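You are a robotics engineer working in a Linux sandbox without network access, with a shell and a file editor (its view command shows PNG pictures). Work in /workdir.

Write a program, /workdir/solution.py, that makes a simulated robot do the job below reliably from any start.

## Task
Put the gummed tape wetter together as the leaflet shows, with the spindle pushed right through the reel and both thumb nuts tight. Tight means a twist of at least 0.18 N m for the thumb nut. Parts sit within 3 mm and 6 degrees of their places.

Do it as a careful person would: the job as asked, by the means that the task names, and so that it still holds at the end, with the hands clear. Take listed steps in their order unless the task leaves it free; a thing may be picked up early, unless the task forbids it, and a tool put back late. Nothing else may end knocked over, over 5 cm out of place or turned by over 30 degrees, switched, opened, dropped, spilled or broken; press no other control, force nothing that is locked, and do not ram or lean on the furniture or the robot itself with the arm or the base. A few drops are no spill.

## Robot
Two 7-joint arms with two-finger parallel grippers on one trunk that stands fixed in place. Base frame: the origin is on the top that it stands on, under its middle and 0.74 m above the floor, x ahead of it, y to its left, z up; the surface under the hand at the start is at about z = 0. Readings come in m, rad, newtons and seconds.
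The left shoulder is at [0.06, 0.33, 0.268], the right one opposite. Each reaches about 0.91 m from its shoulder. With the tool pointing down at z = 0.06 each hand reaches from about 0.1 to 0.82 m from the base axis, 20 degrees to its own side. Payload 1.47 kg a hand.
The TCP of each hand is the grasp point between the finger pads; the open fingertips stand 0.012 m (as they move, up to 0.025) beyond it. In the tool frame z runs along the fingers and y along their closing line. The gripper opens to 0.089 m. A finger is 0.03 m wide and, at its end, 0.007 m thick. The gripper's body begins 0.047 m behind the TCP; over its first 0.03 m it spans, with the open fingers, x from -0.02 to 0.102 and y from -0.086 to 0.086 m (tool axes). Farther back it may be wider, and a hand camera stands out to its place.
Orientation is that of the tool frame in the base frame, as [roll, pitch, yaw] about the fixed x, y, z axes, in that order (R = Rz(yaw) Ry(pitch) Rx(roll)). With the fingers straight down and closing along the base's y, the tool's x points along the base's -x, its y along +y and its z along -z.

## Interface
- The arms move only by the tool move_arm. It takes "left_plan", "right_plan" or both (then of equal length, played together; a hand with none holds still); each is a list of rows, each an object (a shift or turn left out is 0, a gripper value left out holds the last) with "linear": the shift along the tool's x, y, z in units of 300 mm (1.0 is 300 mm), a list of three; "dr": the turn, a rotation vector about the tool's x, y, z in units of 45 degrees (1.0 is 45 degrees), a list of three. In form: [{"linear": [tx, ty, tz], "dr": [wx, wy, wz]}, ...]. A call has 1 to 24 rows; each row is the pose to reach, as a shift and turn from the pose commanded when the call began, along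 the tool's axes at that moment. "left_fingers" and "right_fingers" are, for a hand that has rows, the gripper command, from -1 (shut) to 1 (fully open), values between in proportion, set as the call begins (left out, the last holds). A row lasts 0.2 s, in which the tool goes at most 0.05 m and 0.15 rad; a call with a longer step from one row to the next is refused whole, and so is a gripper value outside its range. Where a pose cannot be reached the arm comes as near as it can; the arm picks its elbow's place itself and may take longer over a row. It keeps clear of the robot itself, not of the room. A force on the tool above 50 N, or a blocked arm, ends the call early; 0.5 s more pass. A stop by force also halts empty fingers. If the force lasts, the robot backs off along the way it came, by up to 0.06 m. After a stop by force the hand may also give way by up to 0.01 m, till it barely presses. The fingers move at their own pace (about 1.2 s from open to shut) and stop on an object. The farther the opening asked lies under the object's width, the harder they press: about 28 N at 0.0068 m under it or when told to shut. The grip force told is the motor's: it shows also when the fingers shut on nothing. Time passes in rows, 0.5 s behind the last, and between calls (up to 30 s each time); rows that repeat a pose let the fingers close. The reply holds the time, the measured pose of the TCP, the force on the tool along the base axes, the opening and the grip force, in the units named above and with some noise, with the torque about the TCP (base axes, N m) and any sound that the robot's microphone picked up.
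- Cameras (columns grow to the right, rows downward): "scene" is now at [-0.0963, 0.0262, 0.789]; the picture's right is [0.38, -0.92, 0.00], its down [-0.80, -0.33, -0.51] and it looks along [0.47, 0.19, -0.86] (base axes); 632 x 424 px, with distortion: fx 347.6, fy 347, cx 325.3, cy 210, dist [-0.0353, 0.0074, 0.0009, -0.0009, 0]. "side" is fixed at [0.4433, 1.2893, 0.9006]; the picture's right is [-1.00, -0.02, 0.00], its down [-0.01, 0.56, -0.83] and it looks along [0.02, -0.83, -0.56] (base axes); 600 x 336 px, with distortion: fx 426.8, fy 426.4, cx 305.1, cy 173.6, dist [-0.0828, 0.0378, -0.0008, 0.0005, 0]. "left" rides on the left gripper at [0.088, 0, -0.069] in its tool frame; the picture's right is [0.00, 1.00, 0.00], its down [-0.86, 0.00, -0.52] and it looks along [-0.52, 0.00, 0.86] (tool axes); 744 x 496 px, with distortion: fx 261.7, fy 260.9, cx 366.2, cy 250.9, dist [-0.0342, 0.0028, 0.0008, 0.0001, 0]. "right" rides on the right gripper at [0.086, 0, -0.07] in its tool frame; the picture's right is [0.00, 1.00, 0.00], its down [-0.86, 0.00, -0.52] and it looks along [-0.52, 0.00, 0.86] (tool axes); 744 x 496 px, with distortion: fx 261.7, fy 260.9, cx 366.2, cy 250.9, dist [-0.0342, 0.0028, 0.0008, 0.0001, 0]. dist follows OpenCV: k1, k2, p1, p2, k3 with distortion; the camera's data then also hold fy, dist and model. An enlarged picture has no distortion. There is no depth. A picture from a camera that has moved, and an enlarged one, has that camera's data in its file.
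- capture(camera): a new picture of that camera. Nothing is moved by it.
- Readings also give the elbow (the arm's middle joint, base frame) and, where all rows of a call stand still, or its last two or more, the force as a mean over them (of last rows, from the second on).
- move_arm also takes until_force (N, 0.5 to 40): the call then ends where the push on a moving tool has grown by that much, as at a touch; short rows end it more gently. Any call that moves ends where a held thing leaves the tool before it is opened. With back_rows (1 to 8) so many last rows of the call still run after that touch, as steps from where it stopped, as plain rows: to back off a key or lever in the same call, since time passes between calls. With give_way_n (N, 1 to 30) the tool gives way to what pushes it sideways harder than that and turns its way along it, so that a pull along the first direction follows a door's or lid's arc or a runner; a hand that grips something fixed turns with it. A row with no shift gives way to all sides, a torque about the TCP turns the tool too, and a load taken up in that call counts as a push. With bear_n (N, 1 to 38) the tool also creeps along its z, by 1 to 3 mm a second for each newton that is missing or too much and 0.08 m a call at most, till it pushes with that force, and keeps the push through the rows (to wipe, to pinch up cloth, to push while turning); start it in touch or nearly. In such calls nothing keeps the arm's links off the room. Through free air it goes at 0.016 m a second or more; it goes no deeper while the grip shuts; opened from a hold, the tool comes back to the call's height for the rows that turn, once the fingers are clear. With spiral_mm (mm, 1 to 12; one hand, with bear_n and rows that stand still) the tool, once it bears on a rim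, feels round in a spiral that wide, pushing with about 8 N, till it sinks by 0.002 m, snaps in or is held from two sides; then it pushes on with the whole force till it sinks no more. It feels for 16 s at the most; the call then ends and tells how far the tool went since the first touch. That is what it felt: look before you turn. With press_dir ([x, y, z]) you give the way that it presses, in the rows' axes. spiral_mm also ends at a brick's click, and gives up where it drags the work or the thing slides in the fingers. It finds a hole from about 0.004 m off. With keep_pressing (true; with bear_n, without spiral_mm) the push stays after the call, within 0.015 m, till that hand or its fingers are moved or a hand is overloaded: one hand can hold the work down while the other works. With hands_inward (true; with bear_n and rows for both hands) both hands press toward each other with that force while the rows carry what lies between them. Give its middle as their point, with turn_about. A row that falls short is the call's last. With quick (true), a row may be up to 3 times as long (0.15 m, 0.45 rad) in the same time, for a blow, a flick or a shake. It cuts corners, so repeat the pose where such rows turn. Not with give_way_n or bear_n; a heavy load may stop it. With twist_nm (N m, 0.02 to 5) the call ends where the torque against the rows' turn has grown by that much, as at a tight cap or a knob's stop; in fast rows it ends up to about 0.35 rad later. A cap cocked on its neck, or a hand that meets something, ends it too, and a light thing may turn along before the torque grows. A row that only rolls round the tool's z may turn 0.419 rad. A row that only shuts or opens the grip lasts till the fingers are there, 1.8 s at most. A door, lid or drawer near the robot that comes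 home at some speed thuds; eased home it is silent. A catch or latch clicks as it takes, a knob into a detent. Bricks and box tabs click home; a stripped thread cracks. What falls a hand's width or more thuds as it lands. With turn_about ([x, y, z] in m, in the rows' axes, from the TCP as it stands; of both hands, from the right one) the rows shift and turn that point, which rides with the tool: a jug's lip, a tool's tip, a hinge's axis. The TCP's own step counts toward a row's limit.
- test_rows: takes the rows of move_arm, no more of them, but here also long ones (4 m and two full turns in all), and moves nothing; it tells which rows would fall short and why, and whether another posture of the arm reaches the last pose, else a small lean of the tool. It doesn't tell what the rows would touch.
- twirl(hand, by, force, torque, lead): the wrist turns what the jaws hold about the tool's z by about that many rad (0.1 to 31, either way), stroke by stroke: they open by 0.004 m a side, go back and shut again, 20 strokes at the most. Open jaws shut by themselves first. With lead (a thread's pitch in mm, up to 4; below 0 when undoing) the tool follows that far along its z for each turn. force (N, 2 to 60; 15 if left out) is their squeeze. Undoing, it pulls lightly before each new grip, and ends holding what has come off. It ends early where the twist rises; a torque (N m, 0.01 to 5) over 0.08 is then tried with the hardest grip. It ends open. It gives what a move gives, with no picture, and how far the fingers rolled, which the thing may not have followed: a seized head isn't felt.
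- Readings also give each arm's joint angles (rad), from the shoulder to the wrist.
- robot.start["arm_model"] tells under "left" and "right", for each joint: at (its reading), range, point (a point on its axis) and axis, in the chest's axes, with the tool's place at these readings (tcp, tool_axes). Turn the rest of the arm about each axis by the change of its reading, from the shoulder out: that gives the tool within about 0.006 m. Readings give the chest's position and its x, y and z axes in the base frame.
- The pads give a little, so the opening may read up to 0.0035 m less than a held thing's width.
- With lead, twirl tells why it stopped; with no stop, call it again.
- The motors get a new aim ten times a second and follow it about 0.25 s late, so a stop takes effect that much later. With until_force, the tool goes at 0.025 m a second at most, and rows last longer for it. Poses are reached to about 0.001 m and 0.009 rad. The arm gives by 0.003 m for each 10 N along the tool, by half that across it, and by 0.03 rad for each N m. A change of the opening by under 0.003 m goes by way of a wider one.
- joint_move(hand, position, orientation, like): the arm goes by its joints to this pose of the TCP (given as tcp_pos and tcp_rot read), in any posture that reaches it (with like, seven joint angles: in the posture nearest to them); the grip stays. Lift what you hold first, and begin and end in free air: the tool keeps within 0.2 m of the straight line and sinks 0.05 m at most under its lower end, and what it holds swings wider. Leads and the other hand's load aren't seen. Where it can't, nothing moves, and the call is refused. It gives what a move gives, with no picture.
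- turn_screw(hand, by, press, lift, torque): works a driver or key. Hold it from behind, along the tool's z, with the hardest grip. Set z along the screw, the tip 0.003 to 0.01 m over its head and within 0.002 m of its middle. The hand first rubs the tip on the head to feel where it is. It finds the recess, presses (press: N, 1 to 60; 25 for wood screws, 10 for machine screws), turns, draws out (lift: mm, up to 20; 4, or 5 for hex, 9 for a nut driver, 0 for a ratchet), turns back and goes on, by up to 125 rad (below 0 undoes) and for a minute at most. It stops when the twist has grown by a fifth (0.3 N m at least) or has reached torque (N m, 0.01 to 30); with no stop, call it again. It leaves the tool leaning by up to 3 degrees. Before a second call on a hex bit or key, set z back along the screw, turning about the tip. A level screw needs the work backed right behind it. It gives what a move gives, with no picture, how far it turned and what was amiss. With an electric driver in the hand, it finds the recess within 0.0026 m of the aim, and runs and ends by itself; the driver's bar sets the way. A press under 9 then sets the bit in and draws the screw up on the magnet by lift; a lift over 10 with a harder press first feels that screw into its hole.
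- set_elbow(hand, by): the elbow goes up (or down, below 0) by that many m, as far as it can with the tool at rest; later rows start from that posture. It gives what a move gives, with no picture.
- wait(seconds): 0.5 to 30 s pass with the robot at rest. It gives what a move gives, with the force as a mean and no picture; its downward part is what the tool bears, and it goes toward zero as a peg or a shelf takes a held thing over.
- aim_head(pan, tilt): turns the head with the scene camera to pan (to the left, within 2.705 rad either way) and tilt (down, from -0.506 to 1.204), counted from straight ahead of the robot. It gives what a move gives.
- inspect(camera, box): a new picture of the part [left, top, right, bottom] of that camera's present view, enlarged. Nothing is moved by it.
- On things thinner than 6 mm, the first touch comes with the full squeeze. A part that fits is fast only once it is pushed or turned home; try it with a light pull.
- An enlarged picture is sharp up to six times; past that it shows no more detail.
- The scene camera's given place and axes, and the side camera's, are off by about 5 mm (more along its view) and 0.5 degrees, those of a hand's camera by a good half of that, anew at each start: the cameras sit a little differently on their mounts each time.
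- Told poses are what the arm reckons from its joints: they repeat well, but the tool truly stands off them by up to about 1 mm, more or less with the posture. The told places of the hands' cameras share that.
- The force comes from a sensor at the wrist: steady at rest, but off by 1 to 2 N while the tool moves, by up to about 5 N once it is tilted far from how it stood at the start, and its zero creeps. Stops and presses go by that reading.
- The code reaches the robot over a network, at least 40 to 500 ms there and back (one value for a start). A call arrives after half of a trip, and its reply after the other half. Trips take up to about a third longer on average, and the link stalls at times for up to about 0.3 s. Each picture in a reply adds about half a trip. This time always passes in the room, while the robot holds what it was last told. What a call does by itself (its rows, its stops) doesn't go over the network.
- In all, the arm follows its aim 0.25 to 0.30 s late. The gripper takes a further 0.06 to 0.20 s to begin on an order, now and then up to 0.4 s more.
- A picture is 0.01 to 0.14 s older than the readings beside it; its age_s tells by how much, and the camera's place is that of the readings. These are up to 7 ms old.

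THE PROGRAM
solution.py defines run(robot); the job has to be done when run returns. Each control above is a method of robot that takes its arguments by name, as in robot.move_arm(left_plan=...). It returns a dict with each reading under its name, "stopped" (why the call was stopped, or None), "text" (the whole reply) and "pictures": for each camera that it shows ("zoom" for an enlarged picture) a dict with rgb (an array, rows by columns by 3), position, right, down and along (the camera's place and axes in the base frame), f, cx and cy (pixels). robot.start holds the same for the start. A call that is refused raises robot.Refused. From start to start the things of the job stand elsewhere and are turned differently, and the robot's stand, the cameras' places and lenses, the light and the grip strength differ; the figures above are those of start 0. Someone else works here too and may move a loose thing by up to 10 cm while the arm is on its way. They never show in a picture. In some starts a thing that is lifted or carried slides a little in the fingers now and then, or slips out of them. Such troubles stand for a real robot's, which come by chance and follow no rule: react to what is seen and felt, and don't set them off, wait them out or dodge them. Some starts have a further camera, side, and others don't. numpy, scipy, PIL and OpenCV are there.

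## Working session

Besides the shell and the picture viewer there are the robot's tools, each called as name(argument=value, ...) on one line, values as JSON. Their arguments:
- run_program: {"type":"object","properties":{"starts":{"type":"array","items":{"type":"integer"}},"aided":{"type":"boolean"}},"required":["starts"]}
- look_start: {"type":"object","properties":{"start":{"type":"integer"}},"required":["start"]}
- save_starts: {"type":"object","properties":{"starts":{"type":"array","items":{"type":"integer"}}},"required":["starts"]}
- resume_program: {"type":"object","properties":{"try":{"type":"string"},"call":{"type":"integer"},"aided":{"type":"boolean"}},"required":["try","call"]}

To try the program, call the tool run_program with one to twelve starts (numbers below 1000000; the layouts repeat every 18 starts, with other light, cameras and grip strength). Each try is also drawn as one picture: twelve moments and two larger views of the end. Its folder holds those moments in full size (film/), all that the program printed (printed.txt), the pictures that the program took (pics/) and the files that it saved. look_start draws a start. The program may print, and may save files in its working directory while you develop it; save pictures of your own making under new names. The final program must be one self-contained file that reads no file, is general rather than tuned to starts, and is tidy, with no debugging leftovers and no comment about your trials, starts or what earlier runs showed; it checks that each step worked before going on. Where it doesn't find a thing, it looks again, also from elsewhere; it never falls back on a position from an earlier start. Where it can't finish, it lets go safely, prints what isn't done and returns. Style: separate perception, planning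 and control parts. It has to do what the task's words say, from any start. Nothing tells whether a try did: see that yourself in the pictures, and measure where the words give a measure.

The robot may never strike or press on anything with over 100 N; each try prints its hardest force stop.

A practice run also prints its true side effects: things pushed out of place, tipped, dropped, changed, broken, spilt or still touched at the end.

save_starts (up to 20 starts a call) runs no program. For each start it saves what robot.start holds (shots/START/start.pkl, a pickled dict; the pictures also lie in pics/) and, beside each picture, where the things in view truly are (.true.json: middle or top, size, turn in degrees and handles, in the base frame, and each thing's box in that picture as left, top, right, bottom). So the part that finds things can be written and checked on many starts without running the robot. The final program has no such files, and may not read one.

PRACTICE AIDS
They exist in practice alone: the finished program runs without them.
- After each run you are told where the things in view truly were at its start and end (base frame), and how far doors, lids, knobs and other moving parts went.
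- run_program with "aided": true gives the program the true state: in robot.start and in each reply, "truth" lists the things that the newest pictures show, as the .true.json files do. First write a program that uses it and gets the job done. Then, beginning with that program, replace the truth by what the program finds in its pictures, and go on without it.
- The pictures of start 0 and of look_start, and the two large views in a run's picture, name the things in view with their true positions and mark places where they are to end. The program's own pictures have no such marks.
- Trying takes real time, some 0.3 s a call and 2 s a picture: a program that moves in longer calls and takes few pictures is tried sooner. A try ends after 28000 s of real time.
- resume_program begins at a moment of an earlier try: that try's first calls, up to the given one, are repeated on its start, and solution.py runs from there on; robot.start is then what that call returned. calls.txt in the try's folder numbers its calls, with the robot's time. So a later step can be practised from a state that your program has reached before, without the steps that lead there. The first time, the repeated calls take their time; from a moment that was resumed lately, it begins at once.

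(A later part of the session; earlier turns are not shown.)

```bash
cd /workdir; ls; wc -l src/*.py; cat build.sh; cat dev/x_dev.py
```

```text
build.sh
dev
pics
runs
shots
solution.py
src
start0
tmp
  170 src/0_head.py
  223 src/1_shapes.py
  223 src/2_fit.py
  189 src/3_find.py
  574 src/4_plan.py
  117 src/5_body.py
  449 src/6_job.py
 1945 total
#!/bin/bash
# build.sh [final | VERBOSE SAVE [extra files]]
cd /workdir
cat src/*.py > solution.py
if [ "$1" != final ]; then
  echo -e "\nVERBOSE=${1:-1}\nSAVE=${2:-1}" >> solution.py; cat dev/x_dev.py "${@:3}" >> solution.py
else
  sed -i '/# DEV$/d' solution.py
fi
python -c "import ast;ast.parse(open('solution.py').read())" && wc -l solution.py


# ============================== DEV HOOKS ==============================
import time as _time, traceback as _tb
np.set_printoptions(precision=3, suppress=True, linewidth=170)
_NAMES={'tape wetter frame':FRAME,'leaflet':LEAFLET,'gummed tape reel':REEL,'reel spindle':SPINDLE,'water trough':TROUGH,'wetting roller':WETTING,'pressure roller':PRESSURE,'guide roller':GUIDE,'tear bar':BAR,'thumb nut':NUT,'reel holder':HOLDER,'roller rack':RACK,'taped trimmings bundle':BUNDLE}
_KN={id(k.shape):k.name for k in _NAMES.values()}
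_S={'n':0,'truth':{}, 'fit':0}
class _Spy:
    def __init__(s,r): s._r=r; s.start=r.start; s.Refused=r.Refused; s._note(r.start)
    def _note(s,r):
        t=r.get('truth')
        if t:
            t=t['things'] if isinstance(t,dict) else t
            _S['last']=t
            for x in t: _S['truth'][(x['name'],tuple(round(c/0.02) for c in x['centre']))]=x
    def __getattr__(s,name):
        def f(**k):
            _S['n']+=1
            try: r=getattr(s._r,name)(**k)
            except s.Refused as e:
                print(f"  [{_S['n']}] {name} REFUSED {e}"); raise
            s._note(r)
            if name in('move_arm','joint_move','twirl','wait') and (VERBOSE or r['stopped']):
                h=k.get('hand') or ('left' if 'left_plan' in k else 'right')
                extra=[l for l in r['text'].split('\n') if not l.startswith(('left_','right_','time','chest','head')) and 'joints allow' not in l]
                print(f"  [{_S['n']}] t={r['time']} {name} {h} n={len(k.get(h+'_plan',[]))} p={r[h+'_tcp_pos']} w={r[h+'_grip_width']} F={r[h+'_ft_force']} {extra or ''}")
            return r
        return f
def _draw(pic,items,others=(),gamma=.75):
    im=(255*(pic.rgb[:,:,::-1]/255.)**gamma).astype(np.uint8).copy()
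    for (shape,place),col in zip(items,[(255,0,255),(0,255,0)]):
        P,_=visible_edges(shape,place,pic,others,max(.4e-3,5*norm(place[:3,3]-pic.eye)/pic.focal[0]))
        for u in pic.project(apply(place,P))[0] if len(P) else (): cv2.circle(im,(int(u[0]*16),int(u[1]*16)),14,col,-1,cv2.LINE_AA,4)
    return im
_fit_edges=fit_edges
def fit_edges(shape,guess,pictures,slack,spans,others=(),**k):
    f=_fit_edges(shape,guess,pictures,slack,spans,others,**k)
    if _S.get('quiet'): return f
    _S['fit']+=1; name=_KN.get(id(shape),'?'); d=inv(guess)@f.place
    print(f"  [{_S['n']}] fit{_S['fit']} {name} sup {f.support:.2f} len {f.length:.3f} at {f.place[:3,3].round(4)} d {(d[:3,3]/MM).round(1)} {(rotvec(d)/DEG).round(1)}"+(f" mount {(f.mount[:3,3]/MM).round(1)} {(rotvec(f.mount)/DEG).round(2)}" if 'mount_slack' in k else ''))
    if pictures and SAVE:
        im=_draw(pictures[-1],[(shape,guess),(shape,f.place)],others)
        cv2.putText(im,f"{name} {f.support:.2f}",(200,16),0,.6,(0,255,255),2)
        cv2.imwrite(f"fit{_S['fit']:03d}.jpg",im)
    return f
def _truth_place(t):
    k=_NAMES.get(t['name']); c=list(t['centre'])
    if k is None or not k.grips: c[2]=0
    p=pose(c,Z*t['yaw']*DEG)
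    if k is SPINDLE and c[2]>0.014: p=p@turned(X,t['tilt']*DEG)
    return p
def _quiet(f):
    def g(*a,**k):
        q=_S.get('quiet'); _S['quiet']=True
        try: return f(*a,**k)
        finally: _S['quiet']=q
    return g
_take_stock=_quiet(Scout.take_stock)
def _ts(s,pictures,cells,*a):
    before=list(s.room.things); _take_stock(s,pictures,cells,*a)
    print(f"  stock from {len(pictures)} pics, {len(cells)} cells: gone",[t.kind.name for t in before if t not in s.room.things],'new',[(t.kind.name,*(t.place[:3,3]/MM).round().astype(int).tolist(),round(yaw_of(t.place)/DEG)) for t in s.room.things if t not in before],'missing',[k.name for k in s.room.missing()])
    if SAVE:
        import pickle; _S['stock']=_S.get('stock',0)+1
        with open(f"stock{_S['stock']}.pkl",'wb') as f: pickle.dump(dict(pics=[vars(p)|{'blockers':None,'levels':[],'rgb':cv2.imencode('.jpg',p.rgb,[1,97])[1]} for p in pictures],cells=cells,things=[(t.kind.name,t.place,bool(t.step)) for t in before]),f) if _S['stock']>2 else None
Scout.take_stock=_ts
_run=run
import builtins as _b
_LOG=[]
def print(*a):
    line=' '.join(map(str,a)); _LOG.append(line)
    if line.startswith(('Setback','Not done','The tape','calls','Traceback')): _b.print(line if not line.startswith('Setback') else f"[{_S['n']}] "+line)
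def run(robot):
    _S.update(n=0,truth={},fit=0,stock=0); _LOG.clear()
    t=_time.process_time()
    try: _run(_Spy(robot))
    except Exception: print(_tb.format_exc())
    print('calls',_S['n'],'cpu',round(_time.process_time()-t))
    open('log.txt','w').write('\n'.join(_LOG)+'\n')
```

```bash
cd /workdir; cat src/0_head.py src/1_shapes.py
```

```text
"""Puts the gummed tape wetter together as its leaflet shows.

The file has five parts: geometry, the shapes of things, perception, planning and control.
Poses are 4 x 4 matrices in the base frame, lengths are in metres, except that shapes are
drawn in millimetres.
"""
from contextlib import suppress
from dataclasses import dataclass
from functools import cached_property, lru_cache
from itertools import islice, product

import cv2
import numpy as np
from numpy.linalg import inv, norm
from scipy.spatial import cKDTree
from scipy.spatial.distance import cdist
from scipy.spatial.transform import Rotation

MM = 0.001
DEG = np.pi / 180
HANDS = ("left", "right")
X, Y, Z = np.eye(3)


class Setback(Exception):
    """Something did not work out; it may be tried again in another way."""


class Surprise(Setback):
    """The room is not as it was thought to be; it has to be looked at again."""


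# =============================================================================================
# Geometry
# =============================================================================================

def pose(position=(0, 0, 0), turn=(0, 0, 0)):
    """The pose at a position, turned by a rotation vector."""
    result = np.eye(4)
    result[:3, :3] = cv2.Rodrigues(np.asarray(turn, float))[0]
    result[:3, 3] = position
    return result


def turned(axis, angle):
    return pose(turn=np.asarray(axis) * angle)


def shifted(place, by):
    """A pose moved along the base axes."""
    return pose(by) @ place


def apply(place, points):
    return np.asarray(points) @ place[:3, :3].T + place[:3, 3]


def rotvec(place):
    return Rotation.from_matrix(place[:3, :3]).as_rotvec()


def yaw_of(place):
    return np.arctan2(-place[0, 1], place[1, 1])


def unit(vectors):
    return vectors / (norm(vectors, axis=-1, keepdims=True) + 1e-12)


def angle_between(a, b):
    return np.arccos(np.clip(unit(a) @ unit(b), -1, 1))


def apart(a, b):
    return norm(a[:3, 3] - b[:3, 3])


def grid(*axes):
    """All combinations of the given values, one to a row."""
    return np.stack(np.meshgrid(*axes, indexing="ij"), -1).reshape(-1, len(axes)).astype(float)


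class Shape:
    """A rigid body: convex solids that hide and obstruct, and the edges that pictures show of it."""

    def __init__(self):
        self.normals, self.offsets, self.firsts = np.zeros((0, 3)), np.zeros(0), []
        self.corners = []
        self.edges = np.zeros((0, 2, 3))
        self.cones = []

    def solid(self, normals, offsets, corners):
        self.firsts.append(len(self.offsets))
        self.normals = np.vstack([self.normals, normals])
        self.offsets = np.r_[self.offsets, np.asarray(offsets) * MM]
        self.corners.append(np.asarray(corners) * MM)
        return self

    def line(self, points, closed=False):
        points = np.asarray(points, float) * MM
        edges = np.stack([points, np.roll(points, -1, 0)], 1)
        self.edges = np.vstack([self.edges, edges if closed else edges[:-1]])
        return self

    def ring(self, centre, radius, axis, sides=24):
        angles = np.arange(sides) * 2 * np.pi / sides
        across = np.cross(axis, X)
        return self.line(centre + radius * (np.outer(np.cos(angles), X) + np.outer(np.sin(angles), across)), True)

    def box(self, xs, ys, zs, edges=True):
        low, high = np.sort([xs, ys, zs], 1).T
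        if edges:
            plan = [(xs[0], ys[0]), (xs[1], ys[0]), (xs[1], ys[1]), (xs[0], ys[1])]
            for z in zs:
                self.line([(x, y, z) for x, y in plan], True)
            for x, y in plan:
                self.line([(x, y, z) for z in zs])
        return self.solid(np.vstack([np.eye(3), -np.eye(3)]), np.r_[high, -low], grid(xs, ys, zs))

    def revolve(self, profile, centre=(0, 0, 0), axis=Y, sides=24):
        """A turned body from (station along the axis, radius) pairs."""
        centre = np.asarray(centre, float)
        angles = np.arange(sides) * 2 * np.pi / sides
        radial = np.outer(np.cos(angles), X) + np.outer(np.sin(angles), np.cross(axis, X))
        for station, radius in profile:
            self.ring(centre + station * axis, radius, axis, sides)
        for (s0, r0), (s1, r1) in zip(profile, profile[1:]):
            if s1 > s0:
                ends = centre + s0 * axis, centre + s1 * axis
                rims = ends[0] + r0 * radial, ends[1] + r1 * radial
                normals = unit(radial - axis * (r1 - r0) / (s1 - s0))
                offsets = np.r_[(normals * rims[0]).sum(1), -ends[0] @ axis, ends[1] @ axis]
                self.solid(np.vstack([normals, -axis, axis]), offsets, np.vstack(rims))
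                self.cones.append((ends[0] * MM, r0 * MM, ends[1] * MM, r1 * MM))
        return self

    def outline(self, eye, step):
        """Points on the edges and on the limbs of turned surfaces, with their directions."""
        edges = [self.edges]
        for start, r0, end, r1 in self.cones:
            axis = unit(end - start)
            along = (eye - start) @ axis
            outward = eye - start - along * axis
            cosine = (r0 + (r1 - r0) * along / norm(end - start)) / (norm(outward) + 1e-9)
            if abs(cosine) < 1:
                for sine in np.sqrt(1 - cosine ** 2) * np.array([-1, 1]):
                    radial = cosine * unit(outward) + sine * np.cross(axis, unit(outward))
                    edges.append([[start + r0 * radial, end + r1 * radial]])
        edges = np.vstack(edges)
        spans = edges[:, 1] - edges[:, 0]
        ends = np.cumsum(norm(spans, axis=1))
        stations = np.arange(step / 2, ends[-1], step)
        index = np.searchsorted(ends, stations)
        directions = unit(spans[index])
        return edges[index, 1] - directions * (ends[index] - stations)[:, None], directions

    def hides(self, points, eye, grow=0.0):
        """Which points lie behind or inside a solid, seen from the eye."""
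        closing = (eye - points) @ self.normals.T + 1e-12
        crossing = (self.offsets + grow - points @ self.normals.T) / closing
        enter = np.maximum.reduceat(np.where(closing < 0, crossing, 0), self.firsts, 1)
        leave = np.minimum.reduceat(np.where(closing > 0, crossing, 1), self.firsts, 1)
        return (np.maximum(enter, 0) < np.minimum(leave, 1)).any(1)

    def distance(self, points):
        """A lower bound of each point's distance from the body, negative inside it."""
        return np.maximum.reduceat(points @ self.normals.T - self.offsets, self.firsts, 1).min(1)

    def hull_points(self):
        return np.vstack(self.corners)


# =============================================================================================
# The shapes of things (millimetres)
# =============================================================================================
# The frame's origin lies under its middle, with x from the reel toward the tear bar. The parts
# have their origins in their middles, and whatever is round has its axis along y.

REEL_X, BORE_Z, CHEEK_Y = -110.2, 75.0, 14.0
SLOTS = ((-12.0, 55.6), (40.0, 37.7), (92.0, 55.6))
FLOOR_Z, WALL_Z = 12.0, 85.6
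BED_X, BED_Z, STUD_Y, STUD_Z = 147.0, 49.5, 31.0, 65.0
SHOULDER_Y, AXLE_R = 4.0, 3.8


def frame_shape():
    shape = Shape().box((-174.6, 174.6), (-49.6, 49.6), (0.5, FLOOR_Z))
    shape.box((BED_X - 9.8, BED_X + 9.8), (-18, 18), (FLOOR_Z, 47.4))
    profile = [(-32, FLOOR_Z), (-32, WALL_Z - 3.5), (-28.5, WALL_Z)]
    for x, z in SLOTS:
        profile += [(x - 8.1, WALL_Z), (x - 4.55, WALL_Z - 3.5), (x - 4.55, z),
                    (x + 4.55, z), (x + 4.55, WALL_Z - 3.5), (x + 8.1, WALL_Z)]
    profile += [(104.3, WALL_Z), (107.8, WALL_Z - 3.5), (107.8, FLOOR_Z)]
    cheek = [(-26, FLOOR_Z), (-26, 92), (-24.8, 94.8), (-22, 96), (22, 96), (24.8, 94.8), (26, 92), (26, FLOOR_Z)]
    for side in (-1, 1):
        for y in (10 * side, CHEEK_Y * side):
            shape.line([(REEL_X + x, y, z) for x, z in cheek], True)
            shape.ring((REEL_X, y, BORE_Z), 9.8, Y)
        shape.box((REEL_X - 26, REEL_X + 26), (10 * side, CHEEK_Y * side), (0, 96), False)
        shape.box((REEL_X + 31.2 * side, REEL_X + 42.8 * side), (-9.7, 9.7), (FLOOR_Z, 19.4))
        wall = 23.4 * side, 28.2 * side
        for y in wall:
            shape.line([(x, y, z) for x, z in profile], True)
        start = -32
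        for x, z in SLOTS:
            shape.box((start, x - 4.55), wall, (0, WALL_Z), False).box((x - 6, x + 6), wall, (0, z), False)
            start = x + 4.55
        shape.box((start, 107.8), wall, (0, WALL_Z), False)
        shape.box((BED_X - 11.7, BED_X + 11.7), (18.2 * side, 43.8 * side), (FLOOR_Z, BED_Z))
        shape.revolve([(BED_Z, 3), (STUD_Z - 1, 3), (STUD_Z, 2)], (BED_X, STUD_Y * side, 0), Z, 12)
    return shape


def roller_shape(radius):
    half = [(16.3, radius), (17, radius - 0.7), (17, 6), (20.5, 6), (22.4, AXLE_R), (34, AXLE_R)]
    return Shape().revolve([(-y, r) for y, r in half[::-1]] + half)


def reel_shape():
    return Shape().revolve([(-8, 60), (8, 60)], sides=64).ring((0, -8, 0), 11.2, Y).ring((0, 8, 0), 11.2, Y)


def spindle_shape():
    return Shape().revolve([(-46, 10.3), (-44, 12.3), (2.8, 12.3), (SHOULDER_Y, 9.3), (35.6, 9.3), (46, 5)])


def trough_shape():
    shape = Shape().box((-27, 27), (-21.5, 21.5), (-11, -9), False)
    for x, y, z in ((27.9, 22.5, 10.3), (25.4, 20, 10.3), (27.9, 22.5, -10)):
        shape.line([(sx * (x - a), sy * (y - 3 + a), z) for sx, sy, cuts in
                    ((1, 1, (0, 3)), (-1, 1, (3, 0)), (-1, -1, (0, 3)), (1, -1, (3, 0))) for a in cuts], True)
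    for side in (-1, 1):
        shape.box((25.4 * side, 27.9 * side), (-20, 20), (-10, 10.3), False)
        shape.box((-25.4, 25.4), (20 * side, 22.5 * side), (-10, 10.3), False)
    return shape


def bar_shape():
    shape = Shape().box((-12, 12), (-45, 45), (-4.5, 4.5))
    for y, z in product((-STUD_Y, STUD_Y), (-4.5, 4.5)):
        shape.ring((0, y, z), 3.8, Z)
    return shape


def nut_shape():
    shape = Shape().revolve([(-7.5, 7), (-2.6, 7), (-2.6, 12.6), (7.5, 12.6)], axis=Z)
    shape.edges, shape.cones = shape.edges[:0], []
    for z, radius in ((7.5, 12.85), (7.5, 3.35), (-2.6, 12.85), (-7.5, 3.35)):
        shape.ring((0, 0, z), radius, Z)
    return shape


def leaflet_shape():
    foot, top = (-95, 1), (50, 265)
    corners = [(x, *foot) for x in (-210, 210)] + [(x, *top) for x in (210, -210)]
    front = unit(np.array([0, foot[1] - top[1], top[0] - foot[0]]))
    shape = Shape().line(corners, True)
    return shape.solid([X, -X, Y, Z, -Z, front], [210, 210, 96.5, 265, 0, front @ corners[0]], corners)


def holder_shape():
    return Shape().box((-95, 95), (-55, 55), (0.5, 8)).box((-60, 10), (10, 18), (8, 40)).box((-60, 10), (-18, -10), (8, 40))


def rack_shape():
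    shape = Shape().box((-112, 112), (-35, 35), (0.5, 6))
    return shape.box((-110, 110), (23.5, 30), (6, 36)).box((-110, 110), (-30, -23.5), (6, 36))


def finger_reach(opening):
    """How far the fingertips stand beyond the TCP; the linkage pushes them out as they shut."""
    return 0.012 + 0.055 * (np.sqrt(1 - ((opening / 2 - 0.009) / 0.055) ** 2) - 0.764)


@lru_cache(None)
def hand_shape(opening_mm):
    """The gripper in the tool frame, without its camera."""
    tip = finger_reach(opening_mm * MM) / MM
    shape = Shape().box((-26, 33), (-53, 53), (-80, -46)).box((-38, 38), (-53, 53), (-185, -80))
    shape.box((-58, -30), (-16, 16), (-121, -81))
    for side in (-1, 1):
        def across(near, far):
            return side * (opening_mm / 2 + near), side * (opening_mm / 2 + far)
        shape.box((-15.5, 15.5), across(0, 7.5), (tip - 11, tip))
        shape.box((-16, 16), across(0, 14), (tip - 41, tip - 11))
        shape.box((-15, 15), across(3, 22), (tip - 53, tip - 41))
        shape.box((-15, 15), across(3, 37), (tip - 63, tip - 53))
        shape.box((-14, 14), across(3, 53 - opening_mm / 9), (tip - 90, tip - 63))
    return shape


CAMERA_BODY = Shape().box((75, 112), (-17, 17), (-100, -62)).box((38, 80), (-7, 7), (-128, -92))
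POST = Shape().revolve([(0, 52), (40, 52)], axis=Z).box((-100, 73), (-32, 32), (40, 112))
POLE = np.linspace((0, 0, 0.1, 0.022), (-0.17, 0, 0.75, 0.022), 24)    # as balls: x, y, z, radius
DOWN = np.diag([-1.0, 1.0, -1.0, 1.0])


@dataclass(frozen=True)
class Grip:
    """A way to take a part from above (millimetres and degrees)."""
    width: float                 # between the fingers
    depths: tuple                # how far the fingertips may go past the part's origin, the best first
    turn: float = 90             # of the closing line from the part's y
    along: float = 0             # where along the part's y

    def tool(self, pitch, depth, height):
        """The tool's pose in the part's frame. A leaning finger grips by its lower corner, clear of the bench."""
        aside = pitch / 4.5 if abs(pitch) > 12 and not self.along else 0
        depth = min(depth, (height / MM - 2 - (15.5 - abs(aside)) * np.sin(abs(pitch) * DEG)) / np.cos(pitch * DEG))
        return pose(Y * self.along * MM, Z * self.turn * DEG) @ DOWN @ turned(Y, pitch * DEG) \
            @ pose((aside * MM, 0, depth * MM - finger_reach(self.width * MM)))


@dataclass(frozen=True, eq=False)
class Kind:
    """A kind of thing and, for a part, the ways to hold it."""
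    name: str
    shape: Shape
    rest: float = 0.0            # height of its origin as it lies on the bench
    grips: tuple = ()            # the first is for fitting it, the others for getting it out of a tight spot
    flips: tuple = (0, 180)      # turns about the upright that leave it the same
    rolls: tuple = (0,)          # turns about its axis that are worth trying

    def alike(self):
        """The turns that leave the part the same."""
        return np.array([turned(Z, flip * DEG) @ turned(Y, roll * DEG) for flip in self.flips for roll in self.rolls])


def roller_kind(name, radius, depths):
    grips = (Grip(2 * radius, depths), Grip(68, (4,), 0), Grip(2 * AXLE_R, (4,), 90, 39), Grip(2 * AXLE_R, (4,), 90, -39))
    return Kind(name, roller_shape(radius), radius * MM, grips, rolls=LEANS)


LEANS = (0, -6, 6, -12, 12, -20, 20, -30, 30)
FRAME = Kind("frame", frame_shape())
LEAFLET = Kind("leaflet", leaflet_shape())
HOLDER = Kind("reel holder", holder_shape())
RACK = Kind("roller rack", rack_shape())
BUNDLE = Kind("bundle", Shape().box((-119, 119), (-36, 36), (0.5, 32)))
REEL = Kind("reel", reel_shape(), 0.060, (Grip(16, (-33, -38), 0),), rolls=LEANS)
SPINDLE = Kind("spindle", spindle_shape(), 0.0125, (Grip(24.6, (8, 4), 90, -25), Grip(18.6, (5,), 90, 21)), (0,), LEANS)
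TROUGH = Kind("trough", trough_shape(), 0.011, (Grip(55.5, (2, -2)), Grip(45, (2, -2), 0)))
WETTING = roller_kind("wetting roller", 20, (5, 4))
PRESSURE = roller_kind("pressure roller", 12, (7, 4))
GUIDE = roller_kind("guide roller", 9, (6, 4))
BAR = Kind("tear bar", bar_shape(), 0.0045, (Grip(24, (2.5, -0.5)), Grip(24, (2.5,), 90, 33), Grip(24, (2.5,), 90, -33)))
NUT = Kind("thumb nut", nut_shape(), 0.0075, (Grip(25.5, (4, 2), 0),), tuple(range(0, 360, 30)))


@dataclass(frozen=True, eq=False)
class Step:
    """A step of the leaflet: a part, where it sits in the frame, and how it gets there."""
    kind: Kind
    at: tuple
    travel: float                # how far it goes in after the first touch is possible
    way_out: tuple = (0, 0, 1)
    push: float = 6.0            # N, at which it counts as stopped

    def seat(self, frame):
        return frame @ pose(np.array(self.at) * MM)


STEPS = (
    Step(REEL, (REEL_X, 0, FLOOR_Z + 60), 84),
    Step(SPINDLE, (REEL_X, -CHEEK_Y - SHOULDER_Y, BORE_Z), 42, (0, -1, 0), 12),
    Step(TROUGH, (SLOTS[1][0], 0, FLOOR_Z + 11), 74),
    Step(WETTING, (SLOTS[1][0], 0, SLOTS[1][1] + AXLE_R), 50),
    Step(PRESSURE, (SLOTS[1][0], 0, SLOTS[1][1] + AXLE_R + 32), 18),
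    Step(GUIDE, (SLOTS[0][0], 0, SLOTS[0][1] + AXLE_R), 32),
    Step(GUIDE, (SLOTS[2][0], 0, SLOTS[2][1] + AXLE_R), 32),
    Step(BAR, (BED_X, 0, BED_Z + 4.5), 15.5),
    Step(NUT, (BED_X, -STUD_Y, BED_Z + 16.5), 6.5),
    Step(NUT, (BED_X, STUD_Y, BED_Z + 16.5), 6.5),
)


LEAFLET_TOP, REEL_TOP = 0.27, 0.13    # m: the tallest thing on the bench, and the next
STOCK = {FRAME: 1, LEAFLET: 1, HOLDER: 1, RACK: 1, BUNDLE: 1, REEL: 1,
         TROUGH: 1, SPINDLE: 1, BAR: 1, WETTING: 1, PRESSURE: 1, GUIDE: 2, NUT: 2}


@dataclass(eq=False)
class Thing:
    kind: Kind
    place: np.ndarray
    step: Step = None            # the step that has put it into the frame

    @property
    def body(self):
        return self.kind.shape, self.place

    def corners(self):
        return apply(self.place, self.kind.shape.hull_points())
```

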